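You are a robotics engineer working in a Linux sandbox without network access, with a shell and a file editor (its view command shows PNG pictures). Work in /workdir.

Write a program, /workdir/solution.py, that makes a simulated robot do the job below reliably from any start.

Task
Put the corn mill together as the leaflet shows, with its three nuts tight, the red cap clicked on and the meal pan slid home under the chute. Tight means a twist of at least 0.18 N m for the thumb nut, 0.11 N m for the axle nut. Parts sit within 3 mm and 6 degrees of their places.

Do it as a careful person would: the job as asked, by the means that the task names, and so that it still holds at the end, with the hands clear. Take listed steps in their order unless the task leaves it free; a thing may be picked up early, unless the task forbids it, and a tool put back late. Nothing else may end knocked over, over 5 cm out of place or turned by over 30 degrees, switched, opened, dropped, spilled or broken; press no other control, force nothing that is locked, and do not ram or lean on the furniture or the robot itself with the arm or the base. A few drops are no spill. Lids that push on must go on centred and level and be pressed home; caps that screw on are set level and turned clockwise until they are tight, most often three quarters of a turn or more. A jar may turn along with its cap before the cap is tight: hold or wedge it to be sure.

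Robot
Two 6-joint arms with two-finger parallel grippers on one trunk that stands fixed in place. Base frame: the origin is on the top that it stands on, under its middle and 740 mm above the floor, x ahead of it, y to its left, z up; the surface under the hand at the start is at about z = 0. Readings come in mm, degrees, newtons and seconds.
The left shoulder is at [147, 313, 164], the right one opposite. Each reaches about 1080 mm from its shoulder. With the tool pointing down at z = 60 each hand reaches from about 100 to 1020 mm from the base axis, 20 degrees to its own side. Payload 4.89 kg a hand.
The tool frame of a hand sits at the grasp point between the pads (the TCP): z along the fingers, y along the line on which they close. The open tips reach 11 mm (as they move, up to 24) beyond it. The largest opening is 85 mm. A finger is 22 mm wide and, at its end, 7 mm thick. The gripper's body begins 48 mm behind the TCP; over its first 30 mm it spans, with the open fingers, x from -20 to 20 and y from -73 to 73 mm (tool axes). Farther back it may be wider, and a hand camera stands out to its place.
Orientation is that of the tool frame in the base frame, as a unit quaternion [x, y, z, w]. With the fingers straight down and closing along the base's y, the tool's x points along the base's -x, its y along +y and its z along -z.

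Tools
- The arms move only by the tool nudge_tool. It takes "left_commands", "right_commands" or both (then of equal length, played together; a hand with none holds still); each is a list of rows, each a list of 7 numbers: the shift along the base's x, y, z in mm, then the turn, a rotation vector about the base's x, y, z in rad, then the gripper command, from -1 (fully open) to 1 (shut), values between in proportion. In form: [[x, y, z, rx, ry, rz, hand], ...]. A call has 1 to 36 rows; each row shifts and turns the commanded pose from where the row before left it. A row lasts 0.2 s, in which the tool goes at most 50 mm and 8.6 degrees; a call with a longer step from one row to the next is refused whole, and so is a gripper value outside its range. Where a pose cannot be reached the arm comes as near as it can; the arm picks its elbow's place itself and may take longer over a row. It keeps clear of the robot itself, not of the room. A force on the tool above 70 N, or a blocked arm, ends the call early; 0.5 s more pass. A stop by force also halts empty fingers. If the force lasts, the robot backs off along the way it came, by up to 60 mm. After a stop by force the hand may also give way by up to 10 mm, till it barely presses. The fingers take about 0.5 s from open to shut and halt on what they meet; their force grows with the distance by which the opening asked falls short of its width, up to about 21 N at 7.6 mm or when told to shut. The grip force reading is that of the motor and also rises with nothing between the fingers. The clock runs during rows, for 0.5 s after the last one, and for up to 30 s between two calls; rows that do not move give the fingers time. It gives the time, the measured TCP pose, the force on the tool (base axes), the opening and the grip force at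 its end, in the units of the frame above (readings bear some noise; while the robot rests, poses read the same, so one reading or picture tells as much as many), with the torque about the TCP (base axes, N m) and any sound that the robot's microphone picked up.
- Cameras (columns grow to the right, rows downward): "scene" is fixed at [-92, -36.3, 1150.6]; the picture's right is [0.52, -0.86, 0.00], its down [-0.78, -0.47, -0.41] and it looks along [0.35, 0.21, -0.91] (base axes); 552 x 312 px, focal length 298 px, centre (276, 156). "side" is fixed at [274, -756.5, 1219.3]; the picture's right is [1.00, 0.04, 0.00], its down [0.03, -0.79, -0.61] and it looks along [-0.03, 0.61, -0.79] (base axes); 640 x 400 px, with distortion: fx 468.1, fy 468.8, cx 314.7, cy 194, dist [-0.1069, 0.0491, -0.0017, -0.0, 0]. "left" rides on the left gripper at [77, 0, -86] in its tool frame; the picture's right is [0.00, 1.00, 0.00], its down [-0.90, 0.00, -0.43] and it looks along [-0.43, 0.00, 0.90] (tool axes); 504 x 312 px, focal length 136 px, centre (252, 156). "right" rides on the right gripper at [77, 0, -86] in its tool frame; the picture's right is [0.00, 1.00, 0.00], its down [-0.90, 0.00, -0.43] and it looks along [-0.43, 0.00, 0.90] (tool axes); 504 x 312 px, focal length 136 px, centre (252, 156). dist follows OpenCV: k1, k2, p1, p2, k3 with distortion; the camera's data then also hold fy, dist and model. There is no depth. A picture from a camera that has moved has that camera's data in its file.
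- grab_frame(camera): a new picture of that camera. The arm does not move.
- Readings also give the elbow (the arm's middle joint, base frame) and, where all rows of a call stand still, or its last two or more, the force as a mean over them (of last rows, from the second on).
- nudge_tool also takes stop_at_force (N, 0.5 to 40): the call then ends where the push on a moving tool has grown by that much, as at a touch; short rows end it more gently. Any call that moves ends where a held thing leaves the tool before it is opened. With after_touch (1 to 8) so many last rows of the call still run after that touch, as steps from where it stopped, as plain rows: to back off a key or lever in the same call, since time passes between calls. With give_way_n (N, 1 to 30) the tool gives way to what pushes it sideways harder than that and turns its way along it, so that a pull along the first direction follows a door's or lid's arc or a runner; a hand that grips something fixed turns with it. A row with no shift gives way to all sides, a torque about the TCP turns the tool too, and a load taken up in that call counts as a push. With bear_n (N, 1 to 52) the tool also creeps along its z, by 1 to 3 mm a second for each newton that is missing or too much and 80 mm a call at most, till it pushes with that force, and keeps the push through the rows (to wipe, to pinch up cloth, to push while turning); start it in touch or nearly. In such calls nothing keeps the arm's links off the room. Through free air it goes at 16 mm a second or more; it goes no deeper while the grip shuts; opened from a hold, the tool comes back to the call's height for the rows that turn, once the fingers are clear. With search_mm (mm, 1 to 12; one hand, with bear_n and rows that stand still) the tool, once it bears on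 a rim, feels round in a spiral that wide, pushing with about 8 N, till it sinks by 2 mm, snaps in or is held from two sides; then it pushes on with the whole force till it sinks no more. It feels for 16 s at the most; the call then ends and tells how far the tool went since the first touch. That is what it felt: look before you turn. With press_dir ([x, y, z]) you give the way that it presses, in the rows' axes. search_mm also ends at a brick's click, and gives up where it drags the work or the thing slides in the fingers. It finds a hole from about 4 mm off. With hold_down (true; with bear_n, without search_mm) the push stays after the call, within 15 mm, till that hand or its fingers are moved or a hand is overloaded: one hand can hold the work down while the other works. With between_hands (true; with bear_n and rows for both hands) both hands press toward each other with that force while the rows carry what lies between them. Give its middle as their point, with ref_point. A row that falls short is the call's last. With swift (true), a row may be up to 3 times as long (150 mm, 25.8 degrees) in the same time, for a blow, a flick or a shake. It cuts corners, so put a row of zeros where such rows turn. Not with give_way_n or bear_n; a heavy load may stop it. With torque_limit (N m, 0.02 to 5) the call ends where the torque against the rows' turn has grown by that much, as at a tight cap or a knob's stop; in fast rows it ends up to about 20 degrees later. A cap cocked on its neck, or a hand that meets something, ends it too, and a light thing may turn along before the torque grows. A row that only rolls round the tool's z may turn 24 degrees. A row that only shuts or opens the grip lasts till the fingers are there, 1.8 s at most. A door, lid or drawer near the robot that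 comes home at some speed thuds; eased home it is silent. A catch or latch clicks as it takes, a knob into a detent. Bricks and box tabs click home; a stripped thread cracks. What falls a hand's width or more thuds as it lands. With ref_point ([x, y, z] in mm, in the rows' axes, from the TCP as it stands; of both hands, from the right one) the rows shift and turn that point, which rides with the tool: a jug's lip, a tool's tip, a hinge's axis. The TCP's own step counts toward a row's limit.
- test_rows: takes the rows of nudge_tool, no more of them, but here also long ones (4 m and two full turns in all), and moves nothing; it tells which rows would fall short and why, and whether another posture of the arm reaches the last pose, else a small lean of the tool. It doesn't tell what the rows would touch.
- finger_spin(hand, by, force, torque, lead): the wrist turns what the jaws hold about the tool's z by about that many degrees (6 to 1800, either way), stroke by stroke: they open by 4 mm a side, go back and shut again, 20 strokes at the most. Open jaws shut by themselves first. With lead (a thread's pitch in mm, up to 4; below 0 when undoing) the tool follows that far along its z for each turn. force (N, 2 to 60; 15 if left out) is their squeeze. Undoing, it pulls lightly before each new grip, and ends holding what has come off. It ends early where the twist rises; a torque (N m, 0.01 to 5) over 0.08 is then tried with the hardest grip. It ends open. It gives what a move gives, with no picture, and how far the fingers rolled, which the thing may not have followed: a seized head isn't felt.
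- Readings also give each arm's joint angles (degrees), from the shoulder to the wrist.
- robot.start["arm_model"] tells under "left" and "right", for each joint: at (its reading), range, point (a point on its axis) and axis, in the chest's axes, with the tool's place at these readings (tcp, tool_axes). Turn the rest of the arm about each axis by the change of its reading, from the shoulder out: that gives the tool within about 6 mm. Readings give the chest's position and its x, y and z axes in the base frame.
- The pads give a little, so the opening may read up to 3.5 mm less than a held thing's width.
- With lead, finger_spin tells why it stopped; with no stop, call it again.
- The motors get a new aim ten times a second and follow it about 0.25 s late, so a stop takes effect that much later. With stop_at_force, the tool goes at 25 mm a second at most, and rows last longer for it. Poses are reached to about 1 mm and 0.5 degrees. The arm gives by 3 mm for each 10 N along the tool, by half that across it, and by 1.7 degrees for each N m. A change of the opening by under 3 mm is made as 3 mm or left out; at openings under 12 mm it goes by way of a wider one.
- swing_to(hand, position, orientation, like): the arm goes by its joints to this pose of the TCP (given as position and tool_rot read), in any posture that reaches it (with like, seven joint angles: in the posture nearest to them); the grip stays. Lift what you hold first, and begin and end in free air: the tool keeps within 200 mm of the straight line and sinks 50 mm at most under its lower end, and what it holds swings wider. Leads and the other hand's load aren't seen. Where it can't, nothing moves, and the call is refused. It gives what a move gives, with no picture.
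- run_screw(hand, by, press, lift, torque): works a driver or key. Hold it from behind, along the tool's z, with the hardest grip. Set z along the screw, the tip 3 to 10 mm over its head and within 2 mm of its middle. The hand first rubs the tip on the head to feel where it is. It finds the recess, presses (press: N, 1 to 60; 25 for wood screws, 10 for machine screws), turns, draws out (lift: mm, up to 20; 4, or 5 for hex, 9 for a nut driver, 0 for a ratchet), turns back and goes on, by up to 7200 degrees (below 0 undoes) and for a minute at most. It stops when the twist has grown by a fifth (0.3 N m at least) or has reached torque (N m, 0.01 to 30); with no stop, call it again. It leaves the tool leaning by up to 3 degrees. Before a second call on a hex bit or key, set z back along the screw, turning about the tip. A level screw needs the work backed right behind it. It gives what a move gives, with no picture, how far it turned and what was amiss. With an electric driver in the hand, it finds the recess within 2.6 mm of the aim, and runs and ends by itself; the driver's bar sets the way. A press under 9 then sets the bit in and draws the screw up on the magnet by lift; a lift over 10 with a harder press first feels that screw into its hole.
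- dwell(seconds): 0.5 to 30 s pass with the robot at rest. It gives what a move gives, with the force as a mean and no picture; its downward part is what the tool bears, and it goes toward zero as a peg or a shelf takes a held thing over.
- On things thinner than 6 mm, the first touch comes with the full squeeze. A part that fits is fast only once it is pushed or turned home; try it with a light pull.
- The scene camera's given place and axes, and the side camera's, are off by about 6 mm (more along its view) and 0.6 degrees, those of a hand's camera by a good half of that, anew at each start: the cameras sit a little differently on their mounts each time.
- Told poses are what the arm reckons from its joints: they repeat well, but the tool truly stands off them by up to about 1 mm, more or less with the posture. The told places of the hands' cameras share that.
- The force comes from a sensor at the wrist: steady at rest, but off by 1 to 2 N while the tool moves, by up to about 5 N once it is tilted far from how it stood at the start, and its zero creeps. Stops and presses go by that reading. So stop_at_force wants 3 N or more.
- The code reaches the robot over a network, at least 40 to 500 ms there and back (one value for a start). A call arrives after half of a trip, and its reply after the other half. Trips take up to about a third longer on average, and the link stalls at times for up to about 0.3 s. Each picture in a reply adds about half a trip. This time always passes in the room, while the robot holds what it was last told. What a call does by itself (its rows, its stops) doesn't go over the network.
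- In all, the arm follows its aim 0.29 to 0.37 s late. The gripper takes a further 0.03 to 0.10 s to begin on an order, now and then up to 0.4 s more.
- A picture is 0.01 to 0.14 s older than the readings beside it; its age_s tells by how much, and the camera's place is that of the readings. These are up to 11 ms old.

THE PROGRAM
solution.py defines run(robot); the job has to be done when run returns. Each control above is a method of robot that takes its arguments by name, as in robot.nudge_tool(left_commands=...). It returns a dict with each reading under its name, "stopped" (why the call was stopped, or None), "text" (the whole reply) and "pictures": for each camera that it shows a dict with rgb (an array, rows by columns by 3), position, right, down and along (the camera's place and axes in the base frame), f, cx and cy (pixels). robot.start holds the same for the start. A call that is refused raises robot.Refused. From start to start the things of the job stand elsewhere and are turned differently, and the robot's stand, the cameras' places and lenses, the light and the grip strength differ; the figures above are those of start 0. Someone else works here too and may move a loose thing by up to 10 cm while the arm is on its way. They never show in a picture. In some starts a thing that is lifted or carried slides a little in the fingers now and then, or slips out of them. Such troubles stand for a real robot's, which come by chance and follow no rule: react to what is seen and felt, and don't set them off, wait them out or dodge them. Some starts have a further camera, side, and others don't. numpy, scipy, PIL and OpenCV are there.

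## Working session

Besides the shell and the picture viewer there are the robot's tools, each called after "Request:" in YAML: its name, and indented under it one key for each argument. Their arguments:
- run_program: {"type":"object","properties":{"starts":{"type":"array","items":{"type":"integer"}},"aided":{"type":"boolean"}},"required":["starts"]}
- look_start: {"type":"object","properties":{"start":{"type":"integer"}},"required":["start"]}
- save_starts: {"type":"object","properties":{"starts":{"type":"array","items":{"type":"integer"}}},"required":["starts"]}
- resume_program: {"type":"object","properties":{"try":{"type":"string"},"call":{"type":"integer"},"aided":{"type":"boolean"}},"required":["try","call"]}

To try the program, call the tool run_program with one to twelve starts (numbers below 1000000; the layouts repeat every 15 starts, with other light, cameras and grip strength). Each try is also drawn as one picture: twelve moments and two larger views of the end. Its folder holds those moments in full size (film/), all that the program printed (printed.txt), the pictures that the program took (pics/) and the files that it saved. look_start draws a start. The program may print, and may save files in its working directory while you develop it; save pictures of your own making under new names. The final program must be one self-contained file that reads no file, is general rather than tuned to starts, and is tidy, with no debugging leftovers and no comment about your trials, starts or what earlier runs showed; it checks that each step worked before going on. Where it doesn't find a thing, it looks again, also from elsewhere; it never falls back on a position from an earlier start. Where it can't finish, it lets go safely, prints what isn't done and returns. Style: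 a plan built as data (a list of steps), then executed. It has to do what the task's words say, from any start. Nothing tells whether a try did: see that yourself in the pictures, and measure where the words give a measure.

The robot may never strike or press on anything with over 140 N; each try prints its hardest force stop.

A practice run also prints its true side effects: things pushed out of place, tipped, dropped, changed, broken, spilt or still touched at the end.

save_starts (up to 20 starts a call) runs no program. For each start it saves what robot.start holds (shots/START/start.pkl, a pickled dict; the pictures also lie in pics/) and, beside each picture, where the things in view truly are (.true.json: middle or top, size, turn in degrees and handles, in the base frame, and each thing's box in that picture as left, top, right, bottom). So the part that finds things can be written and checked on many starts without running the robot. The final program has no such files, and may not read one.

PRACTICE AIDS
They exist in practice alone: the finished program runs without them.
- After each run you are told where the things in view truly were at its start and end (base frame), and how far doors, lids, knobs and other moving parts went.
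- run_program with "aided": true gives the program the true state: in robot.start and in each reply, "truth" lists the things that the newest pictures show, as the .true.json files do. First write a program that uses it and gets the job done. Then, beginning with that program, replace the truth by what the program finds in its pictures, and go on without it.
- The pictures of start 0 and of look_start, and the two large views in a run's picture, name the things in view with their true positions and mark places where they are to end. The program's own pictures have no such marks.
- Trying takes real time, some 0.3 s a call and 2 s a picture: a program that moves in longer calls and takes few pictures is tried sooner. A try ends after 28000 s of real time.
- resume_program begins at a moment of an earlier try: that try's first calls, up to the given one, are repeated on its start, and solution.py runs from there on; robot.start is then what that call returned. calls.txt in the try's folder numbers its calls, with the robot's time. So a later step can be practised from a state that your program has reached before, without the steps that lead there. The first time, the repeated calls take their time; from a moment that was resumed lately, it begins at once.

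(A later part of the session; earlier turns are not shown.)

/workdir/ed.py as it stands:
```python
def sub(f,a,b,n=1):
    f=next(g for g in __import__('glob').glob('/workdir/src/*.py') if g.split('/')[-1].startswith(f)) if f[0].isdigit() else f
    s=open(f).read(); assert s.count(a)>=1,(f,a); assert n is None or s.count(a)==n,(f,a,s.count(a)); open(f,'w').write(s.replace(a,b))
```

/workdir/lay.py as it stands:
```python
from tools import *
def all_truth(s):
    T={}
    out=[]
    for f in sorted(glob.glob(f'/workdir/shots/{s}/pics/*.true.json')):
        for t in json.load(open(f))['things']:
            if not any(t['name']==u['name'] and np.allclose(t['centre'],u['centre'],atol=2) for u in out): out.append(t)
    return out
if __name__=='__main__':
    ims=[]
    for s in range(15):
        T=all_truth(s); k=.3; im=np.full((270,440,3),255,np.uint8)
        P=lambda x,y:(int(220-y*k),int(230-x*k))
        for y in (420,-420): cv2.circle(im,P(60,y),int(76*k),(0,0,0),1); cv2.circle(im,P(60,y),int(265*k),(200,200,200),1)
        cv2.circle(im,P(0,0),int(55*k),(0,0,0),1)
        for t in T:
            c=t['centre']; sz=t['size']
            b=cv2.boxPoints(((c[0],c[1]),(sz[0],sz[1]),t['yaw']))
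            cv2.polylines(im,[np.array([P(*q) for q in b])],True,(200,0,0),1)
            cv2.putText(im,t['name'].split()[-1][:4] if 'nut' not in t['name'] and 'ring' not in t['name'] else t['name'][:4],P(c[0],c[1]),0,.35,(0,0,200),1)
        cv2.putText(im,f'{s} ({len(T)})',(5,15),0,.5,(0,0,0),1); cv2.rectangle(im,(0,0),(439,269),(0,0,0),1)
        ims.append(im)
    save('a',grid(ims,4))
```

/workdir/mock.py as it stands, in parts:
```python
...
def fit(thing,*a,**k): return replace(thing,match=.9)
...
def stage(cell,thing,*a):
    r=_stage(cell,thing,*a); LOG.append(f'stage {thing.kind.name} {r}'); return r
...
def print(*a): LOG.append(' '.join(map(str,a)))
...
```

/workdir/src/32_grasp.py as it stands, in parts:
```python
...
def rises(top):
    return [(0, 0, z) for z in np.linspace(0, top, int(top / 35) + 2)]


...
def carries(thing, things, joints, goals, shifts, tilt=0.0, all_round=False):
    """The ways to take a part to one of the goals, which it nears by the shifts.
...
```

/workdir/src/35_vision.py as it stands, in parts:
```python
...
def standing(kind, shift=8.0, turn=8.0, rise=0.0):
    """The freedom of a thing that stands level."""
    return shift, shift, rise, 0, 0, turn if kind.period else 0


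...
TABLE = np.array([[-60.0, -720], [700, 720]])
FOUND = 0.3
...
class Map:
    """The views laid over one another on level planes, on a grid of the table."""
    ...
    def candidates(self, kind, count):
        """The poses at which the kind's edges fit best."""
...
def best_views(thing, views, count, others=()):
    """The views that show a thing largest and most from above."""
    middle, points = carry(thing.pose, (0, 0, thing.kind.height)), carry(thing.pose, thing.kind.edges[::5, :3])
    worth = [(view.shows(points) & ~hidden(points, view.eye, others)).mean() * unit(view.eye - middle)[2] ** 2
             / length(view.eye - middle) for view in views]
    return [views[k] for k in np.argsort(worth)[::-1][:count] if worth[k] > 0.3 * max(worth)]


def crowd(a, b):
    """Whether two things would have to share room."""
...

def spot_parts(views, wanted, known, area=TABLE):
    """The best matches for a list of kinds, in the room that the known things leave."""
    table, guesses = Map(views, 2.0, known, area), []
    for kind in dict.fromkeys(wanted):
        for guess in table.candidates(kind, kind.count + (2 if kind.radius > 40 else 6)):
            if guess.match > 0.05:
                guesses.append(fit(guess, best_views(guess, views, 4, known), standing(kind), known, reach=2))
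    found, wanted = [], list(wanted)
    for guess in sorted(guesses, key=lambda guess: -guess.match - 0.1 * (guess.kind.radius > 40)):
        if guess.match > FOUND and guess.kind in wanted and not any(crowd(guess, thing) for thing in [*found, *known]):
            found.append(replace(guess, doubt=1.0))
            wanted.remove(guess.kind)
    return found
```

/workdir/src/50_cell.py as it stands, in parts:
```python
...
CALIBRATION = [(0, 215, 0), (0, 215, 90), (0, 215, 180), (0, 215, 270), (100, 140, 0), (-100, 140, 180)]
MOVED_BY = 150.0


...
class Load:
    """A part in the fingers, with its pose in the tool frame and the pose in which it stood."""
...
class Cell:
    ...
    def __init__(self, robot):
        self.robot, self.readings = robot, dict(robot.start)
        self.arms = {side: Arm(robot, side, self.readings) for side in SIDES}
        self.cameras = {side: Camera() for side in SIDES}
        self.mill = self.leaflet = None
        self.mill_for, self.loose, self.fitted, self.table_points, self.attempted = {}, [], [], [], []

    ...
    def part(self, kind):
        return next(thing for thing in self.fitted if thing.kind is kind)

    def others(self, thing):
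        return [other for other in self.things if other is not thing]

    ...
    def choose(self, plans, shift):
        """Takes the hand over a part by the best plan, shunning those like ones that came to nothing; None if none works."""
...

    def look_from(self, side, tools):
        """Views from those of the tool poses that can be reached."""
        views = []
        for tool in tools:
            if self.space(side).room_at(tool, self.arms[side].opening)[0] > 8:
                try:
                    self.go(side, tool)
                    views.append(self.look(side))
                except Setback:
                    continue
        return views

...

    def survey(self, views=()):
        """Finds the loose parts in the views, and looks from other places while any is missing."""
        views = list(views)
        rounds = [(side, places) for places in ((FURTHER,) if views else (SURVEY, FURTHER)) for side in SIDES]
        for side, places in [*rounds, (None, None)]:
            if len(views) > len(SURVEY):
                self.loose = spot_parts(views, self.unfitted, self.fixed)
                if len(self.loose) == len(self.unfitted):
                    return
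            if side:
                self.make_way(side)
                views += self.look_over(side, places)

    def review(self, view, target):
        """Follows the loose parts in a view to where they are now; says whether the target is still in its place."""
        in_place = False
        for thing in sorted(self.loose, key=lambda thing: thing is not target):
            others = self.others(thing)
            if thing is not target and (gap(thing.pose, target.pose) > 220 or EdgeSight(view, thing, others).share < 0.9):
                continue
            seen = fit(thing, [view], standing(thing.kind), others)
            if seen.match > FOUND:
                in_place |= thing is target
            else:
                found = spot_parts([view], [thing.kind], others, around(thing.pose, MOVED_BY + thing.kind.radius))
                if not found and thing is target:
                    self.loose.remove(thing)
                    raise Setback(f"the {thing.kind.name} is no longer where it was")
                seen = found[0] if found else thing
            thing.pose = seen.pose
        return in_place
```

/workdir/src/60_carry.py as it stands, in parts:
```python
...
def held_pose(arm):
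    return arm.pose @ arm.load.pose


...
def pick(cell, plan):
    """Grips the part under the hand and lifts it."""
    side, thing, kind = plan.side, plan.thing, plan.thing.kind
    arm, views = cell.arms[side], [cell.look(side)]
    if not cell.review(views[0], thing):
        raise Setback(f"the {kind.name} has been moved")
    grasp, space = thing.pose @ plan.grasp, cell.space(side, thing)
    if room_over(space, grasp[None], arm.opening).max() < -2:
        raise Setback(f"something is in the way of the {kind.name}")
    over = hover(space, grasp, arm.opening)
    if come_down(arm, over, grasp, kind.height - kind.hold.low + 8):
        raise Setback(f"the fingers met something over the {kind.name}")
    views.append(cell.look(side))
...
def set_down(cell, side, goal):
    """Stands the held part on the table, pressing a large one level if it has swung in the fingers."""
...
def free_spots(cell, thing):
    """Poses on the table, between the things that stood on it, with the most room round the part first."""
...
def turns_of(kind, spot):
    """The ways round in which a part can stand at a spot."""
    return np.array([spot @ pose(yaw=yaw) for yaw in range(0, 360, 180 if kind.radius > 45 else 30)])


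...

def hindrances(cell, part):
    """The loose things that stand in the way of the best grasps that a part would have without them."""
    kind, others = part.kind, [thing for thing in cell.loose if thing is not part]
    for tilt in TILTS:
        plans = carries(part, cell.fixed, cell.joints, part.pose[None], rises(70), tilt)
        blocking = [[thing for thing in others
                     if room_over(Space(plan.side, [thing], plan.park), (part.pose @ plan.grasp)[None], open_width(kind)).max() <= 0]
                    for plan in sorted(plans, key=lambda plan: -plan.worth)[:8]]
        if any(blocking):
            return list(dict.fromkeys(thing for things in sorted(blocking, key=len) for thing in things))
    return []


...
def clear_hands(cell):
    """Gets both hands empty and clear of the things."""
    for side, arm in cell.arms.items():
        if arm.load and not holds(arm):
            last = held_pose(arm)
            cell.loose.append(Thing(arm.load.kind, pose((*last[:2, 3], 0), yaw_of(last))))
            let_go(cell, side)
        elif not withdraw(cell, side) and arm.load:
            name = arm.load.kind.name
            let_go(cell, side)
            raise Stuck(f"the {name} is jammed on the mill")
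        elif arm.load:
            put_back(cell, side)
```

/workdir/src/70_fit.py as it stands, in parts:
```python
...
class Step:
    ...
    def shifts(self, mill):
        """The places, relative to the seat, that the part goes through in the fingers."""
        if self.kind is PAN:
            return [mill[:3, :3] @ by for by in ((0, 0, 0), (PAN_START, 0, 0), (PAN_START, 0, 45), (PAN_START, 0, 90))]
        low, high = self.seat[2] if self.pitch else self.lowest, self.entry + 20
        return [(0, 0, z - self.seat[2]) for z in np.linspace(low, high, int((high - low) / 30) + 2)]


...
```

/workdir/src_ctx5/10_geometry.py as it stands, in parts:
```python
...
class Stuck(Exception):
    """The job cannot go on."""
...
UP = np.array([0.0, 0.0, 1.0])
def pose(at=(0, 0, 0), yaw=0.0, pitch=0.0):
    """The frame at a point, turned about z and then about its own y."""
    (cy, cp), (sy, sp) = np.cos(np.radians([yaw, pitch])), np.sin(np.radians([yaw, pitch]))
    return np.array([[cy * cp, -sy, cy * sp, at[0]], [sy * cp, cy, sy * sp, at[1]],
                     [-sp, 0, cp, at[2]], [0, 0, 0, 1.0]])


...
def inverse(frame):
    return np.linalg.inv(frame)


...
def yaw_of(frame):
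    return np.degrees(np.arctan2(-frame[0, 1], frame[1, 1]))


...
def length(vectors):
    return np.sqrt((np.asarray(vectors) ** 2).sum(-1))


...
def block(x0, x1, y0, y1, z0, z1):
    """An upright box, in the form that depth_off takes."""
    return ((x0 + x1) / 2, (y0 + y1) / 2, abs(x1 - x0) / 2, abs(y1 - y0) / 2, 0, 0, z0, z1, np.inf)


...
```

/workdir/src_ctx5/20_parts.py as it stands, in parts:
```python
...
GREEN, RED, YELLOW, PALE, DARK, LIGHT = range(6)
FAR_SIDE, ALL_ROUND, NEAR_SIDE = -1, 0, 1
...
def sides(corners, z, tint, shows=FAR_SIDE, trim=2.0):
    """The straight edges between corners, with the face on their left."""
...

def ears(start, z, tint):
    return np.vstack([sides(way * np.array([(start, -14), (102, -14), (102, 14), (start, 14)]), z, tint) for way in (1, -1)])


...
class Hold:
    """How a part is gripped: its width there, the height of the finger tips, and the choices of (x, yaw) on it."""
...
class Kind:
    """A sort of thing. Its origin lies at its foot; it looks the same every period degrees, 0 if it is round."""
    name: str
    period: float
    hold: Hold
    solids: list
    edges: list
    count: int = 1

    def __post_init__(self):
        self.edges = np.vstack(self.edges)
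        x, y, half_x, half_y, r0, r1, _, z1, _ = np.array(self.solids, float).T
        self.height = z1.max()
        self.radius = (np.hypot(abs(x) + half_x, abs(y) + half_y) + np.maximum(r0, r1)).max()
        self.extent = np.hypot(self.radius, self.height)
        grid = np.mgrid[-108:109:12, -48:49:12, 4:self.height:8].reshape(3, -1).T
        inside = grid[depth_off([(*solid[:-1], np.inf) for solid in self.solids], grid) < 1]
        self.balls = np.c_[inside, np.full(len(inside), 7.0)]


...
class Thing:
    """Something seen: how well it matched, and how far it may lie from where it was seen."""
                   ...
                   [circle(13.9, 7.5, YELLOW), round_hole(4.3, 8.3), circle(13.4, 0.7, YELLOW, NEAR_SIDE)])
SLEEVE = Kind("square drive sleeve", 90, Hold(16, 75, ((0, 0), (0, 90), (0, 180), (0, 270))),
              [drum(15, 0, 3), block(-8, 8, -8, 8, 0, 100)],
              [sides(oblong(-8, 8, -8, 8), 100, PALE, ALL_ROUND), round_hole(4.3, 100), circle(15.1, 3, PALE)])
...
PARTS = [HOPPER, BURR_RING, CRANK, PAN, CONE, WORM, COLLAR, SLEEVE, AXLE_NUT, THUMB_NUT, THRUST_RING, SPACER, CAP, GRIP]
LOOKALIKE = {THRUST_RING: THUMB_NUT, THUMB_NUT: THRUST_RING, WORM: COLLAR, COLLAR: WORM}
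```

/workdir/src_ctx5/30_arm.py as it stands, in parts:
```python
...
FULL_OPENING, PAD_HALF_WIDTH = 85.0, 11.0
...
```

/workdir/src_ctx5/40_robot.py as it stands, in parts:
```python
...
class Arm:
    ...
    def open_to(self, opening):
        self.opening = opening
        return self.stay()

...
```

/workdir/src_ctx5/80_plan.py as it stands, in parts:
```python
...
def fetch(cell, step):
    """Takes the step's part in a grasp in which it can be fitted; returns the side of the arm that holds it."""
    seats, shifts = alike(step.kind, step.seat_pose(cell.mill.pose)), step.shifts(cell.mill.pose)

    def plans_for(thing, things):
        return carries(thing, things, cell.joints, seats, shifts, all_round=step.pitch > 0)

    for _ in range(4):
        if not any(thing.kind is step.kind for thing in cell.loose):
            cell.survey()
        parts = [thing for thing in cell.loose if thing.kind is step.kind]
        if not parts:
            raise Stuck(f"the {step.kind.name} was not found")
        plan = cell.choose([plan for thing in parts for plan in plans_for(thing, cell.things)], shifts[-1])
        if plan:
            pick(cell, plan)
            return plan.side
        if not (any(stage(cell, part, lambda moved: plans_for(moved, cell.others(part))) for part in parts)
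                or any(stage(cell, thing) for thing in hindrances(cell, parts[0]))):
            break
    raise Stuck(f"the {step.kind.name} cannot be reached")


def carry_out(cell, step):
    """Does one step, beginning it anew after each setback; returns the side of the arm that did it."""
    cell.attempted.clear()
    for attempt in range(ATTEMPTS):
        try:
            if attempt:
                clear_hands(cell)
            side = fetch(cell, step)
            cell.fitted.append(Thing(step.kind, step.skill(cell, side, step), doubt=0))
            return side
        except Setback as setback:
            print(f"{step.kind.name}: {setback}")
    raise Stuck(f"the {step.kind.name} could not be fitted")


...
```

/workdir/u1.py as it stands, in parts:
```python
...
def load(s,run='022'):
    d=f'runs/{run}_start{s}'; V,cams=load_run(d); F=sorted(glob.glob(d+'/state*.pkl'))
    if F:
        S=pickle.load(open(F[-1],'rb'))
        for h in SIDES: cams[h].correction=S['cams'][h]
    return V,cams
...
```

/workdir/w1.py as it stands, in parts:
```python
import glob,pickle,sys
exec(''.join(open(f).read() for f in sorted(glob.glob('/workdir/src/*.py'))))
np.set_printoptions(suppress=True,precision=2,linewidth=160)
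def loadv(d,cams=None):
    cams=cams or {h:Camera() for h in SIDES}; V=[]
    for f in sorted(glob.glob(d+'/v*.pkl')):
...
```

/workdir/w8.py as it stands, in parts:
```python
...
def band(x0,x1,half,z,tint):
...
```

```bash
cd /workdir; ls runs | tail -40 | tr '\n' ' '; echo; grep -H '!!' runs/0{1,2}*/log.txt | grep -v -e 'has been moved' -e 'runs/028' | cut -c6-190 | head -90; sed -n 1,62p mock.py | cut -c1-260
```

```text
019_start38 019_start40 019_start44 020_start40 021_start35 022_start45 022_start46 022_start47 022_start48 022_start49 022_start51 022_start52 022_start54 022_start57 022_start58 023_start0 023_start1 024_start9 025_start9 026_start9 027_start60 027_start61 027_start62 027_start63 027_start64 027_start66 027_start67 027_start69 027_start70 027_start71 027_start72 027_start84 028_start73 028_start74 028_start76 028_start78 028_start80 028_start83 028_start85 028_start86 
019_start35/log.txt:[695] !! Not done: spacing collar, mill crank, axle nut, crank grip, grip cap (the spacing collar cannot be reached)
019_start38/log.txt:[126] !! meal pan: the pan does not stand between its rails
019_start38/log.txt:[174] !! meal pan: the pan does not stand between its rails
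019_start38/log.txt:[203] !! meal pan: the pan does not stand between its rails
019_start38/log.txt:[235] !! meal pan: the pan does not stand between its rails
019_start38/log.txt:[264] !! meal pan: the pan does not stand between its rails
019_start38/log.txt:[293] !! meal pan: the pan does not stand between its rails
019_start38/log.txt:[398] !! cone burr: the cone burr is not between the fingers
019_start38/log.txt:[877] !! Not done: spacing collar, mill crank, axle nut, crank grip, grip cap (the spacing collar cannot be reached)
019_start40/log.txt:[192] !! square drive sleeve: the square drive sleeve did not come up with the hand
019_start40/log.txt:[1070] !! thumb nut: nudge_tool was refused: row 2 steps farther than a row can; nothing moved
019_start40/log.txt:[1074] !! thumb nut: the right arm did not arrive: stopped in row 7 (right hand): the held thing left the tool; the commanded pose is now the measured one
019_start40/log.txt:[1082] !! thumb nut: the thumb nut does not sit in the fingers as it did
019_start40/log.txt:[1086] !! thumb nut: the thumb nut is no longer where it was
019_start40/log.txt:[1200] !! Not done: thumb nut, spacing collar, mill crank, axle nut, crank grip, grip cap (the thumb nut was not found)
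019_start44/log.txt:[240] !! feed worm: the feed worm was not gripped
019_start44/log.txt:[402] !! thumb nut: the thumb nut did not come up with the hand
019_start44/log.txt:[722] !! Not done: spacing collar, mill crank, axle nut, crank grip, grip cap (the spacing collar cannot be reached)
021_start35/log.txt:[652] !! mill crank: the right arm has no free path
021_start35/log.txt:[670] !! mill crank: the right arm has no free path
021_start35/log.txt:[688] !! mill crank: the right arm has no free path
021_start35/log.txt:[706] !! mill crank: the right arm has no free path
021_start35/log.txt:[726] !! mill crank: the right arm has no free path
021_start35/log.txt:[744] !! mill crank: the right arm has no free path
021_start35/log.txt:[764] !! mill crank: the right arm has no free path
021_start35/log.txt:[782] !! mill crank: the right arm has no free path
021_start35/log.txt:[800] !! mill crank: the right arm has no free path
021_start35/log.txt:[820] !! mill crank: the right arm has no free path
021_start35/log.txt:[820] !! Not done: mill crank, axle nut, crank grip, grip cap (the mill crank could not be fitted)
022_start45/log.txt:[169] !! thrust ring: the thrust ring was not gripped
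022_start45/log.txt:[1213] !! grip cap: the crank cannot be made out
022_start45/log.txt:[1242] !! grip cap: the crank cannot be made out
022_start46/log.txt:[311] !! feed worm: the feed worm was not gripped
022_start46/log.txt:[323] !! feed worm: the feed worm was not gripped
022_start46/log.txt:[335] !! feed worm: the feed worm was not gripped
022_start46/log.txt:[346] !! feed worm: the feed worm was not gripped
022_start46/log.txt:[359] !! feed worm: the feed worm was not gripped
022_start46/log.txt:[381] !! feed worm: the feed worm does not sit in the fingers as it did
022_start46/log.txt:[401] !! feed worm: the feed worm was not gripped
022_start46/log.txt:[413] !! feed worm: the feed worm was not gripped
022_start46/log.txt:[424] !! feed worm: the feed worm was not gripped
022_start46/log.txt:[436] !! feed worm: the feed worm was not gripped
022_start46/log.txt:[436] !! Not done: feed worm, burr ring, corn hopper, stud spacer, stud spacer, thumb nut, thumb nut, spacing collar, mill crank, axle nut, crank grip, grip cap (the
022_start48/log.txt:[112] !! meal pan: the meal pan is not between the fingers
022_start48/log.txt:[238] !! square drive sleeve: the right arm did not arrive: None
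022_start48/log.txt:[331] !! square drive sleeve: the square drive sleeve does not go on
022_start48/log.txt:[572] !! thumb nut: the thumb nut did not come up with the hand
022_start49/log.txt:[148] !! thrust ring: the thrust ring was not gripped
022_start49/log.txt:[596] !! thumb nut: the thumb nut was not gripped
022_start49/log.txt:[612] !! thumb nut: the thumb nut does not sit in the fingers as it did
022_start49/log.txt:[633] !! thumb nut: the thumb nut does not sit in the fingers as it did
022_start49/log.txt:[654] !! thumb nut: the thumb nut does not sit in the fingers as it did
022_start49/log.txt:[674] !! thumb nut: the thumb nut does not sit in the fingers as it did
022_start49/log.txt:[696] !! thumb nut: the thumb nut does not sit in the fingers as it did
022_start49/log.txt:[717] !! thumb nut: the thumb nut does not sit in the fingers as it did
022_start49/log.txt:[726] !! Not done: thumb nut, spacing collar, mill crank, axle nut, crank grip, grip cap (there is no room to put the thumb nut down)
022_start49/log.txt:[734] !! The hands could not be parked: there is no room to put the thumb nut down
022_start51/log.txt:[112] !! meal pan: the meal pan does not sit in the fingers as it did
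022_start51/log.txt:[131] !! meal pan: the meal pan does not sit in the fingers as it did
022_start51/log.txt:[148] !! meal pan: the meal pan does not sit in the fingers as it did
022_start51/log.txt:[166] !! meal pan: the meal pan does not sit in the fingers as it did
022_start51/log.txt:[186] !! meal pan: the meal pan does not sit in the fingers as it did
022_start51/log.txt:[229] !! Not done: meal pan, thrust ring, square drive sleeve, cone burr, feed worm, burr ring, corn hopper, stud spacer, stud spacer, thumb nut, thumb nut, spacing 
022_start51/log.txt:[279] !! The hands could not be parked: there is no room to put the meal pan down
022_start52/log.txt:[430] !! thumb nut: the thumb nut was not gripped
022_start52/log.txt:[571] !! thumb nut: the thumb nut is no longer where it was
022_start52/log.txt:[678] !! thumb nut: the thumb nut is no longer where it was
022_start52/log.txt:[791] !! thumb nut: the thumb nut is no longer where it was
022_start52/log.txt:[902] !! thumb nut: the thumb nut is no longer where it was
022_start52/log.txt:[1018] !! thumb nut: the thumb nut does not sit in the fingers as it did
022_start52/log.txt:[1041] !! thumb nut: the thumb nut does not sit in the fingers as it did
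022_start52/log.txt:[1063] !! thumb nut: the thumb nut does not sit in the fingers as it did
022_start52/log.txt:[1086] !! thumb nut: the thumb nut does not sit in the fingers as it did
022_start52/log.txt:[1095] !! thumb nut: the thumb nut is no longer where it was
022_start52/log.txt:[1218] !! thumb nut: the thumb nut does not sit in the fingers as it did
022_start52/log.txt:[1218] !! Not done: thumb nut, spacing collar, mill crank, axle nut, crank grip, grip cap (the thumb nut could not be fitted)
022_start52/log.txt:[1228] !! The hands could not be parked: there is no room to put the thumb nut down
022_start54/log.txt:[284] !! cone burr: the cone burr was not gripped
022_start54/log.txt:[304] !! cone burr: the cone burr does not sit in the fingers as it did
022_start54/log.txt:[326] !! cone burr: the cone burr was not gripped
022_start54/log.txt:[346] !! cone burr: the cone burr does not sit in the fingers as it did
022_start54/log.txt:[369] !! cone burr: the cone burr was not gripped
022_start54/log.txt:[389] !! cone burr: the cone burr does not sit in the fingers as it did
022_start54/log.txt:[413] !! cone burr: the cone burr does not sit in the fingers as it did
022_start54/log.txt:[437] !! cone burr: the cone burr does not sit in the fingers as it did
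022_start54/log.txt:[463] !! cone burr: the cone burr does not sit in the fingers as it did
022_start54/log.txt:[486] !! cone burr: the cone burr was not gripped
022_start54/log.txt:[486] !! Not done: cone burr, feed worm, burr ring, corn hopper, stud spacer, stud spacer, thumb nut, thumb nut, spacing collar, mill crank, axle nut, crank grip, gr
022_start57/log.txt:[106] !! meal pan: the right arm did not arrive: None
022_start57/log.txt:[117] !! meal pan: the meal pan was not gripped
"""kinematic mock: planning and paths only.  python mock.py layouts [seed]"""
import glob,pickle,sys,time,json
exec(''.join(open(f).read() for f in sorted(glob.glob('/workdir/src/*.py'))))
from lay import all_truth
np.set_printoptions(suppress=True,precision=1,linewidth=160)
KINDS={k.name:k for k in PARTS}
def true_pose(t):
    P=pose((*t['centre'][:2],0),t['yaw'])
    return {'meal pan':P@pose(yaw=90),'mill crank':P@pose((-16.5,0,0))}.get(t['name'],P)
class Fake:
    class Refused(Exception): pass
    def __init__(s,start):
        s.start={k:v for k,v in start.items() if k!='pictures'}; s.rd=dict(s.start); s.t=0; s.width=None; s.cmd={}
        for h in SIDES:
            P=pose(s.rd[h+'_position']); P[:3,:3]=Rotation.from_quat(s.rd[h+'_tool_rot']).as_matrix(); s.cmd[h]=P
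    def bad(s,h,P,w):
        oj=np.array(s.rd[OTHER[h]+'_joint angles'])[[0,1,3,4,5,6]]
        if P[2,3]>260 or length(P[:2,3]-[60,420*np.sign(P[1,3])])>330: return not np.isfinite(joints_for(h,P)).all()
        sp=Space(h,[],oj); j=joints_for(h,P); return not np.isfinite(j).all() or sp.clearance(j,w)[0]<STRICT*np.sin(yaw_of(P)/20+LAY)*(P[2,3]>0)-(0 if STRICT else 4)
    def test_rows(s,**k):
        h='left' if 'left_commands' in k else 'right'; rows=np.array(k[h+'_commands']); P=s.cmd[h]; assert len(rows)<=36
        if length(rows[:,:3]).sum()>4000 or length(rows[:,3:6]).sum()>4*np.pi: raise s.Refused('long')
        for r in rows:
            P=P.copy(); P[:3,3]+=r[:3]; P[:3,:3]=Rotation.from_rotvec(r[3:6]).as_matrix()@P[:3,:3]
            if P[2,3]>60 and s.bad(h,P,s.rd[h+'_gripper_width']): LOG.append('short'); return dict(text='would fall short')
        return dict(text='ok')
    def nudge_tool(s,**k):
        h='left' if 'left_commands' in k else 'right'; rows=np.array(k[h+'_commands']); P=s.cmd[h]; stopped=None
        assert len(rows)<=36
        if 'stop_at_force' in k and abs(rows[:,0].sum())>30: rows=rows[:-3]; stopped='force'
        for r in rows:
            a=np.degrees(length(r[3:6])); roll=abs(unit(r[3:6])@P[:3,2])>.995
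            if length(r[:3])>50 or a>(24 if roll else 8.6): raise s.Refused(f'row {r}')
            P=P.copy(); P[:3,3]+=r[:3]; P[:3,:3]=Rotation.from_rotvec(r[3:6]).as_matrix()@P[:3,:3]
            j=joints_for(h,P)[0]
            if not np.isfinite(j).all(): LOG.append(f'UNREACHABLE {h} {P[:3,3]}'); raise s.Refused('unreachable')
        s.cmd[h]=P; s.t+=.2*len(rows)+.8; w=(1-rows[-1,6])/2*85
        s.rd.update({h+'_position':P[:3,3].tolist(),h+'_tool_rot':Rotation.from_matrix(P[:3,:3]).as_quat().tolist(),h+'_joint angles':[j[0],j[1],0,*j[2:]],h+'_gripper_width':w if w>1 else s.width,'stopped':stopped})
        return dict(s.rd)
MILLS=pickle.load(open('/workdir/mills.pkl','rb'))
def prepare(self):
    m,l=MILLS[LAY]; m=pose((*(m[:2,3]/10).round()*10,0)); self.mill=Thing(MILL,m,doubt=0); self.leaflet=Thing(LEAFLET,l,doubt=3); self.mill_for={h:m for h in SIDES}
    self.loose=[Thing(KINDS[t['name']],true_pose(t)) for t in all_truth(LAY) if t['name'] in KINDS]
    G['have']=[t.kind for t in self.loose]
    for k in PARTS:
        for _ in range(k.count-G['have'].count(k)): 
            t=Thing(k,pose((300,0,0))); self.table_points=[u.pose[:2,3] for u in self.things]; t.pose=free_spots(self,t)[0]; self.loose.append(t)
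    self.table_points=[t.pose[:2,3] for t in self.things]; G['cell']=self
    for side in SIDES: self.make_way(side); self.look_over(side,SURVEY)
Cell.prepare=prepare; Cell.look=lambda self,side:None
def review(self,view,target):
    self.robot.width=target.kind.hold.width
    if RNG is not None and RNG.random()<PM and not getattr(target,'moved',0):
        target.moved=1; hull=cv2.convexHull(np.array(self.table_points,np.float32))
        for _ in range(50):
            a=RNG.uniform(0,6.28); P=shifted(target.pose,RNG.uniform(50,100)*np.array([np.cos(a),np.sin(a),0]))@pose(yaw=RNG.uniform(-25,25))
            g=carry(P,target.kind.balls[:,:3])
            if cv2.pointPolygonTest(hull,tuple(P[:2,3]),True)>-40 and depth_off(FEET,g).min()>20 and all(depth_off(o.kind.solids,carry(inverse(o.pose),g)).min()>18 for o in self.others(target)): target.pose=P; return False
    return True
Cell.review=review
def fit(thing,*a,**k): return replace(thing,match=.9)
def tell_apart(*a): pass
```

```bash
cd /workdir; grep -H -e 'DROP' runs/028*/log.txt | cut -c6-190 | grep -i sleeve; for s in 69 72; do grep -A8 'PICK square' runs/027_start$s/log.txt | cut -c1-200 | head -20; done; cat ed.py
```

```text
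028_start73/log.txt:[144] DROP square drive sleeve row 4 from [150. 113.] at [278.  30. 197.] ([259.0, 128.0, 11.0], -135.0, 94)
028_start74/log.txt:[154] DROP square drive sleeve row 4 from [446. 109.] at [412.  46. 183.] ([394.0, 148.0, 12.0], -53.0, 94)
028_start78/log.txt:[159] DROP square drive sleeve row 0 from [540. 158.] at [540. 158.  70.] ([538.0, 160.0, 50.0], 67.0, 0)
028_start78/log.txt:[286] DROP square drive sleeve row 0 from [538. 157.] at [538. 158.  70.] ([538.0, 159.0, 50.0], 66.0, 0)
028_start80/log.txt:[132] DROP square drive sleeve row 4 from [105.  49.] at [181. -15. 230.] ([138.0, -62.0, 12.0], 54.0, 94)
028_start83/log.txt:[132] DROP square drive sleeve row 3 from [269. -57.] at [282. -25. 183.] ([269.0, -56.0, 50.0], -95.0, 0)
028_start83/log.txt:[282] DROP square drive sleeve row 2 from [268. -55.] at [266. -56. 169.] ([267.0, 28.0, 22.0], 12.0, 81)
028_start85/log.txt:[127] DROP square drive sleeve row 2 from [336. 375.] at [366. 315. 109.] ([359.0, 336.0, 50.0], 135.0, 0)
028_start85/log.txt:[261] DROP square drive sleeve row 3 from [359. 337.] at [400. 235. 180.] ([464.0, 243.0, 17.0], 72.0, 87)
028_start86/log.txt:[138] DROP square drive sleeve row 2 from [446. 105.] at [401.  40. 143.] ([478.0, 113.0, 12.0], 45.0, 94)
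[168] PICK square drive sleeve [ 477. -176.] right lean 0 worth 14.4 park 45 call 88
[174]   lifted w 15.8 held [ -0.03   0.   100.15] true-est [-0.5 -0.4  0.3] yaw 0.4 tilt 0/0.3
[174]     SOUND heard: thud ['heard']
[176] !! square drive sleeve: the right arm did not arrive: stopped in row 7 (right hand): the held thing left the tool; the commanded pose is now the measured one
[186] PICK square drive sleeve [312. -77.] right lean 10 worth 6.5 park 45 call 100
[186] !! square drive sleeve: the square drive sleeve is no longer where it was
[307] !! Not done: square drive sleeve, cone burr, feed worm, burr ring, corn hopper, stud spacer, stud spacer, thumb nut, thumb nut, spacing collar, mill crank, axle nut, crank grip, grip cap (the sq
[331] END
[257] PICK square drive sleeve [ 122. -162.] right lean 0 worth 14.3 park 10 call 122
[264] !! square drive sleeve: the square drive sleeve did not come up with the hand
[270] PICK square drive sleeve [ 123. -162.] right lean 0 worth 14.4 park 10 call 132
[277] !! square drive sleeve: the square drive sleeve did not come up with the hand
[283] PICK square drive sleeve [ 122. -162.] right lean 0 worth 14.4 park 10 call 142
[283] !! square drive sleeve: the square drive sleeve is no longer where it was
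[412] !! Not done: square drive sleeve, cone burr, feed worm, burr ring, corn hopper, stud spacer, stud spacer, thumb nut, thumb nut, spacing collar, mill crank, axle nut, crank grip, grip cap (the sq
[438] END
def sub(f,a,b,n=1):
    f=next(g for g in __import__('glob').glob('/workdir/src/*.py') if g.split('/')[-1].startswith(f)) if f[0].isdigit() else f
    s=open(f).read(); assert s.count(a)>=1,(f,a); assert n is None or s.count(a)==n,(f,a,s.count(a)); open(f,'w').write(s.replace(a,b))
```

```bash
cd /workdir; grep -H '!!' runs/022_start5[78]/log.txt runs/02[3-7]*/log.txt | grep -v -e 'has been moved' | cut -c6-190 | head -60; python - <<'E'
exec(open('w1.py').read())
for d in ('runs/027_start69','runs/027_start72','runs/028_start83','runs/028_start85'):
    L=sorted(glob.glob(d+'/v*.pkl')); seen=set()
    for f in L:
        r=pickle.load(open(f,'rb'))
        for t in r['truth']:
            if 'sleeve' in t['name'] or t['name'].startswith('mill body') :
                k=(t['name'],tuple(t['centre']),t['yaw'],t['tilt'])
                if k not in seen: seen.add(k); print(d[-2:],f[-8:],k)
    print([ (t['name'],t['centre']) for t in pickle.load(open(L[3],'rb'))['truth'] if 'mill' in t['name']])
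E
```

```text
022_start57/log.txt:[106] !! meal pan: the right arm did not arrive: None
022_start57/log.txt:[117] !! meal pan: the meal pan was not gripped
022_start57/log.txt:[133] !! meal pan: the meal pan does not sit in the fingers as it did
022_start57/log.txt:[177] !! Not done: meal pan, thrust ring, square drive sleeve, cone burr, feed worm, burr ring, corn hopper, stud spacer, stud spacer, thumb nut, thumb nut, spacing 
022_start57/log.txt:[231] !! The hands could not be parked: there is no room to put the meal pan down
027_start60/log.txt:[117] !! meal pan: the meal pan was not gripped
027_start60/log.txt:[159] !! meal pan: the pan does not stand between its rails
027_start62/log.txt:[180] !! meal pan: the pan does not stand between its rails
027_start62/log.txt:[940] !! mill crank: the left arm did not arrive: stopped in row 7 (left hand): the held thing left the tool; the commanded pose is now the measured one
027_start63/log.txt:[52] !! Not done: meal pan, thrust ring, square drive sleeve, cone burr, feed worm, burr ring, corn hopper, stud spacer, stud spacer, thumb nut, thumb nut, spacing c
027_start66/log.txt:[215] !! thrust ring: that is a thumb nut
027_start66/log.txt:[710] !! thumb nut: the thumb nut did not come up with the hand
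027_start69/log.txt:[176] !! square drive sleeve: the right arm did not arrive: stopped in row 7 (right hand): the held thing left the tool; the commanded pose is now the measured one
027_start69/log.txt:[186] !! square drive sleeve: the square drive sleeve is no longer where it was
027_start69/log.txt:[307] !! Not done: square drive sleeve, cone burr, feed worm, burr ring, corn hopper, stud spacer, stud spacer, thumb nut, thumb nut, spacing collar, mill crank, axl
027_start71/log.txt:[210] !! cone burr: the fingers met something over the cone burr
027_start71/log.txt:[567] !! thumb nut: something is in the way of the thumb nut
027_start72/log.txt:[264] !! square drive sleeve: the square drive sleeve did not come up with the hand
027_start72/log.txt:[277] !! square drive sleeve: the square drive sleeve did not come up with the hand
027_start72/log.txt:[283] !! square drive sleeve: the square drive sleeve is no longer where it was
027_start72/log.txt:[412] !! Not done: square drive sleeve, cone burr, feed worm, burr ring, corn hopper, stud spacer, stud spacer, thumb nut, thumb nut, spacing collar, mill crank, axl
027_start84/log.txt:[221] !! meal pan: the pan does not slide home
027_start84/log.txt:[263] !! meal pan: the pan does not slide home
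027_start84/log.txt:[317] !! meal pan: the pan does not slide home
027_start84/log.txt:[381] !! meal pan: the pan does not slide home
027_start84/log.txt:[435] !! meal pan: the pan does not slide home
027_start84/log.txt:[489] !! meal pan: the pan does not slide home
027_start84/log.txt:[553] !! meal pan: the pan does not slide home
027_start84/log.txt:[608] !! meal pan: the pan does not slide home
027_start84/log.txt:[650] !! meal pan: the meal pan has slid down the fingers
027_start84/log.txt:[701] !! meal pan: the pan does not slide home
027_start84/log.txt:[701] !! Not done: meal pan, thrust ring, square drive sleeve, cone burr, feed worm, burr ring, corn hopper, stud spacer, stud spacer, thumb nut, thumb nut, spacing 
69 v000.pkl ('square drive sleeve', (477.0, -177.0, 50.0), -157.0, 0)
69 v036.pkl ('square drive sleeve', (476.0, -177.0, 119.0), -157.0, 0)
69 v037.pkl ('square drive sleeve', (467.0, -87.0, 12.0), 13.0, 94)
[('mill crank', [497.0, 269.0, 29.0])]
72 v000.pkl ('square drive sleeve', (123.0, -162.0, 50.0), -2.0, 0)
72 v044.pkl ('square drive sleeve', (123.0, -163.0, 50.0), 1.0, 0)
72 v046.pkl ('square drive sleeve', (194.0, -202.0, 13.0), -127.0, 92)
[('mill crank', [378.0, 307.0, 29.0])]
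83 v000.pkl ('square drive sleeve', (269.0, -57.0, 50.0), -103.0, 0)
83 v026.pkl ('square drive sleeve', (268.0, -57.0, 120.0), -103.0, 1)
83 v027.pkl ('square drive sleeve', (269.0, -56.0, 50.0), -95.0, 0)
83 v053.pkl ('square drive sleeve', (268.0, -57.0, 120.0), -95.0, 0)
83 v054.pkl ('square drive sleeve', (267.0, 28.0, 22.0), 12.0, 81)
[('mill crank', [556.0, 405.0, 29.0])]
85 v000.pkl ('square drive sleeve', (336.0, 375.0, 50.0), 148.0, 0)
85 v026.pkl ('square drive sleeve', (336.0, 375.0, 120.0), 147.0, 0)
85 v027.pkl ('square drive sleeve', (359.0, 336.0, 50.0), 135.0, 0)
85 v053.pkl ('square drive sleeve', (358.0, 336.0, 120.0), 135.0, 0)
85 v054.pkl ('square drive sleeve', (464.0, 243.0, 17.0), 72.0, 87)
[('mill crank', [472.0, 171.0, 29.0])]
```

```bash
cd /workdir; cp -r src src_ctx6; python - <<'E'
from ed import sub
sub('20','''def ears(start''','''def band(x0, x1, half, z, tint):
    """The two long edges of a bar that lies along x."""
    return np.vstack([sides(ends, z, tint, ALL_ROUND, trim=1.5) for ends in ([(x0, -half), (x1, -half)], [(x1, half), (x0, half)])])


def ears(start''')
sub('20','''    """A sort of thing. Its origin lies at its foot; it looks the same every period degrees, 0 if it is round."""
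''','''    """A sort of thing. Its origin lies at its foot; it looks the same every period degrees, 0 if it is round.

    A part that has fallen over is a kind of its own: it becomes another, whose pose in it is given, by a quarter turn.
    """
''')
sub('20','''    count: int = 1

''','''    count: int = 1
    becomes: "Kind" = None
    turn: np.ndarray = None

''')
sub('20','''        self.edges = np.vstack(self.edges)
''','''        self.edges, self.part = np.vstack(self.edges), self.becomes.part if self.becomes else self
''')
sub('20','''LOOKALIKE =''','''FALLEN = [
    Kind("fallen sleeve", 360, Hold(16, 2.5, tuple((x, yaw) for x in (0, -20, 20) for yaw in (0, 180))),
         [block(-50, 50, -8, 8, 0, 21), block(-50, -47, -13, 13, 0, 29)],
         [*(band(x, x + 32, 8, 18.4 - 0.07 * x, PALE) for x in (-46, -14, 18)), sides([(50, -8), (50, 8)], 16, PALE, ALL_ROUND),
          sides([(-48.7, 12), (-48.7, -12)], 27, PALE, ALL_ROUND, trim=0),
          *(sides([(-45.7, y), (-45.7, y + 4)], 24, PALE, ALL_ROUND, trim=0) for y in (-14, 10))],
         becomes=SLEEVE, turn=pose((-50, 0, 15), pitch=94))]
LOOKALIKE =''')
sub('20','Hold(16, 75,','Hold(16, 60,')
sub('35','''def spot_parts(views, wanted, known, area=TABLE):
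    """The best matches for a list of kinds, in the room that the known things leave."""
    table, guesses = Map(views, 2.0, known, area), []
    for kind in dict.fromkeys(wanted):
        for guess in table.candidates(kind, kind.count + (2 if kind.radius > 40 else 6)):
            if guess.match > 0.05:
                guesses.append(fit(guess, best_views(guess, views, 4, known), standing(kind), known, reach=2))
    found, wanted = [], list(wanted)
    for guess in sorted(guesses, key=lambda guess: -guess.match - 0.1 * (guess.kind.radius > 40)):
        if guess.match > FOUND and guess.kind in wanted and not any(crowd(guess, thing) for thing in [*found, *known]):
            found.append(replace(guess, doubt=1.0))
            wanted.remove(guess.kind)
    return found
''','''def spot_parts(views, wanted, known, area=TABLE, fallen=False):
    """The best matches for a list of kinds, in the room that the known things leave; with fallen, also for them lying."""
    table, guesses = Map(views, 2.0, known, area), []
    for kind in [*dict.fromkeys(wanted), *(kind for kind in FALLEN if fallen and kind.part in wanted)]:
        for guess in table.candidates(kind, kind.count + (2 if kind.radius > 40 else 6)):
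            for yaw in (0, 180)[:(guess.match > 0.05) * (2 if kind.becomes and kind.period else 1)]:
                turned = replace(guess, pose=guess.pose @ pose(yaw=yaw))
                guesses.append(fit(turned, best_views(guess, views, 4, known), standing(kind), known, reach=2))
    found, wanted = [], [kind.part for kind in wanted]
    for guess in sorted(guesses, key=lambda guess: -guess.match - 0.1 * (guess.kind.part.radius > 40)):
        if guess.match > FOUND and guess.kind.part in wanted and not any(crowd(guess, thing) for thing in [*found, *known]):
            found.append(replace(guess, doubt=1.0))
            wanted.remove(guess.kind.part)
    return found
''')
sub('50','''MOVED_BY = 150.0
''','''# The tool's distances, leans and yaws for looking at one place on the table.
ROUND = [(back, tilt, yaw) for back, tilt in ((165, 0), (250, 0), (230, 25), (230, -25)) for yaw in (0, 90, 180, 270)]
MOVED_BY, BOUNCED_BY = 150.0, 220.0
''')
sub('50','''self.table_points, self.attempted = {}, [], [], [], []''','''self.table_points, self.attempted, self.lost = {}, [], [], [], [], []''')
sub('50','''    def look_from(self, side, tools):
        """Views from those of the tool poses that can be reached."""
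        views = []
        for tool in tools:
            if self.space''','''    def look_from(self, side, tools, count=np.inf):
        """Views from those of the tool poses that can be reached, up to a count."""
        views = []
        for tool in tools:
            if len(views) < count and self.space''')
sub('50','''    def survey(self, views=()):
        """Finds the loose parts in the views, and looks from other places while any is missing."""
        views = list(views)
''','''    def survey(self, views=()):
        """Finds the loose parts in the views, and looks from other places while any is missing."""
        views, fallen = list(views), not views
''')
sub('50','''spot_parts(views, self.unfitted, self.fixed)''','''spot_parts(views, self.unfitted, self.fixed, fallen=fallen)''')
sub('50','''    def review(self, view, target):''','''    def search(self, side, kind, places):
        """Looks for a lost part, standing or fallen, round the places where it was."""
        places = np.array([place[:2, 3] for place in places])
        stops, views = np.linspace(places[0], places[-1], int(length(places[-1] - places[0]) / 150) + 1), []
        self.arms[side].open_to(FULL_OPENING)
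        for stop in stops:
            tools = [pose((*stop, 0), yaw, 180 + tilt) @ pose((0, 0, -back)) for back, tilt, yaw in ROUND]
            views += self.look_from(side, tools, 4 if len(stops) < 3 else 2)
        area = np.array([places.min(0) - BOUNCED_BY, places.max(0) + BOUNCED_BY])
        self.loose += spot_parts(views, [kind.part], self.things, area, fallen=True) if views else []

    def review(self, side, view, target):''')
sub('50','''                    self.loose.remove(thing)
''','''                    self.loose.remove(thing)
                    self.lost.append((side, thing.kind, [thing.pose]))
''')
sub('60','cell.review(views[0], thing)','cell.review(side, views[0], thing)')
sub('60','''            last = held_pose(arm)
            cell.loose.append(Thing(arm.load.kind, pose((*last[:2, 3], 0), yaw_of(last))))
''','''            cell.lost.append((side, arm.load.kind, [arm.load.origin, held_pose(arm)]))
''')
sub('60','''def hindrances(cell, part):''','''def upright_carries(cell, thing, things, tilt):
    """The ways to give a fallen part its quarter turn on the way to a free spot."""
    kind = thing.kind.becomes
    goals = [turns_of(kind, spot) @ inverse(thing.kind.turn) for spot in free_spots(cell, Thing(kind, thing.pose))[:4]]
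    return carries(thing, things, cell.joints, np.vstack(goals), rises(70), tilt) if goals else []


def stand_up(cell, thing):
    """Takes a fallen part with the hand leaning one way and sets it down leaning the other; says whether it found a way."""
    for tilt in RIGHTING_TILTS:
        plan = cell.choose(upright_carries(cell, thing, cell.things, tilt), 70 * UP)
        if plan:
            pick(cell, plan)
            arm, goal = cell.arms[plan.side], plan.goal @ thing.kind.turn
            arm.load = Load(thing.kind.becomes, arm.load.pose @ thing.kind.turn, goal)
            set_down(cell, plan.side, goal)
            return True
    return False


def hindrances(cell, part):''')
sub('32','''PARKS =''','''RIGHTING_TILTS = (45, -45, 32, -32, 58, -58)
PARKS =''')
sub('80','''    for _ in range(4):
        if not any(thing.kind is step.kind for thing in cell.loose):
            cell.survey()
        parts = [thing for thing in cell.loose if thing.kind is step.kind]
        if not parts:
            raise Stuck(f"the {step.kind.name} was not found")
        plan = cell.choose([plan for thing in parts for plan in plans_for(thing, cell.things)], shifts[-1])
        if plan:
            pick(cell, plan)
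            return plan.side
        if not (any(stage(cell, part, lambda moved: plans_for(moved, cell.others(part))) for part in parts)
                or any(stage(cell, thing) for thing in hindrances(cell, parts[0]))):
            break
''','''    for _ in range(6):
        if not any(thing.kind.part is step.kind for thing in cell.loose):
            cell.survey()
        parts = sorted((thing for thing in cell.loose if thing.kind.part is step.kind), key=lambda thing: thing.kind is not step.kind)
        if not parts:
            raise Stuck(f"the {step.kind.name} was not found")
        plan = cell.choose([plan for part in parts if part.kind is step.kind for plan in plans_for(part, cell.things)], shifts[-1])
        if plan:
            pick(cell, plan)
            return plan.side
        if not (any(stand_up(cell, part) for part in parts if part.kind.becomes)
                or any(stage(cell, part, lambda moved: plans_for(moved, cell.others(part))) for part in parts)
                or any(stage(cell, thing) for thing in hindrances(cell, parts[0]))):
            break
''')
sub('80','''    def plans_for(thing, things):
''','''    def plans_for(thing, things):
        if thing.kind.becomes:
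            return upright_carries(cell, thing, things, RIGHTING_TILTS[0])
''')
sub('80','''                clear_hands(cell)
            side =''','''                clear_hands(cell)
            while cell.lost:
                cell.search(*cell.lost.pop())
            side =''')
sub('mock.py','def review(self,view,target)','def review(self,side,view,target)')
E
python build.py; sed -n '/^def fetch/,/^def carry_out/p' src/80_plan.py
```

```text
1825 lines
def fetch(cell, step):
    """Takes the step's part in a grasp in which it can be fitted; returns the side of the arm that holds it."""
    seats, shifts = alike(step.kind, step.seat_pose(cell.mill.pose)), step.shifts(cell.mill.pose)

    def plans_for(thing, things):
        if thing.kind.becomes:
            return upright_carries(cell, thing, things, RIGHTING_TILTS[0])
        return carries(thing, things, cell.joints, seats, shifts, all_round=step.pitch > 0)

    for _ in range(6):
        if not any(thing.kind.part is step.kind for thing in cell.loose):
            cell.survey()
        parts = sorted((thing for thing in cell.loose if thing.kind.part is step.kind), key=lambda thing: thing.kind is not step.kind)
        if not parts:
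            raise Stuck(f"the {step.kind.name} was not found")
        plan = cell.choose([plan for part in parts if part.kind is step.kind for plan in plans_for(part, cell.things)], shifts[-1])
        if plan:
            pick(cell, plan)
            return plan.side
        if not (any(stand_up(cell, part) for part in parts if part.kind.becomes)
                or any(stage(cell, part, lambda moved: plans_for(moved, cell.others(part))) for part in parts)
                or any(stage(cell, thing) for thing in hindrances(cell, parts[0]))):
            break
    raise Stuck(f"the {step.kind.name} cannot be reached")


def carry_out(cell, step):
```

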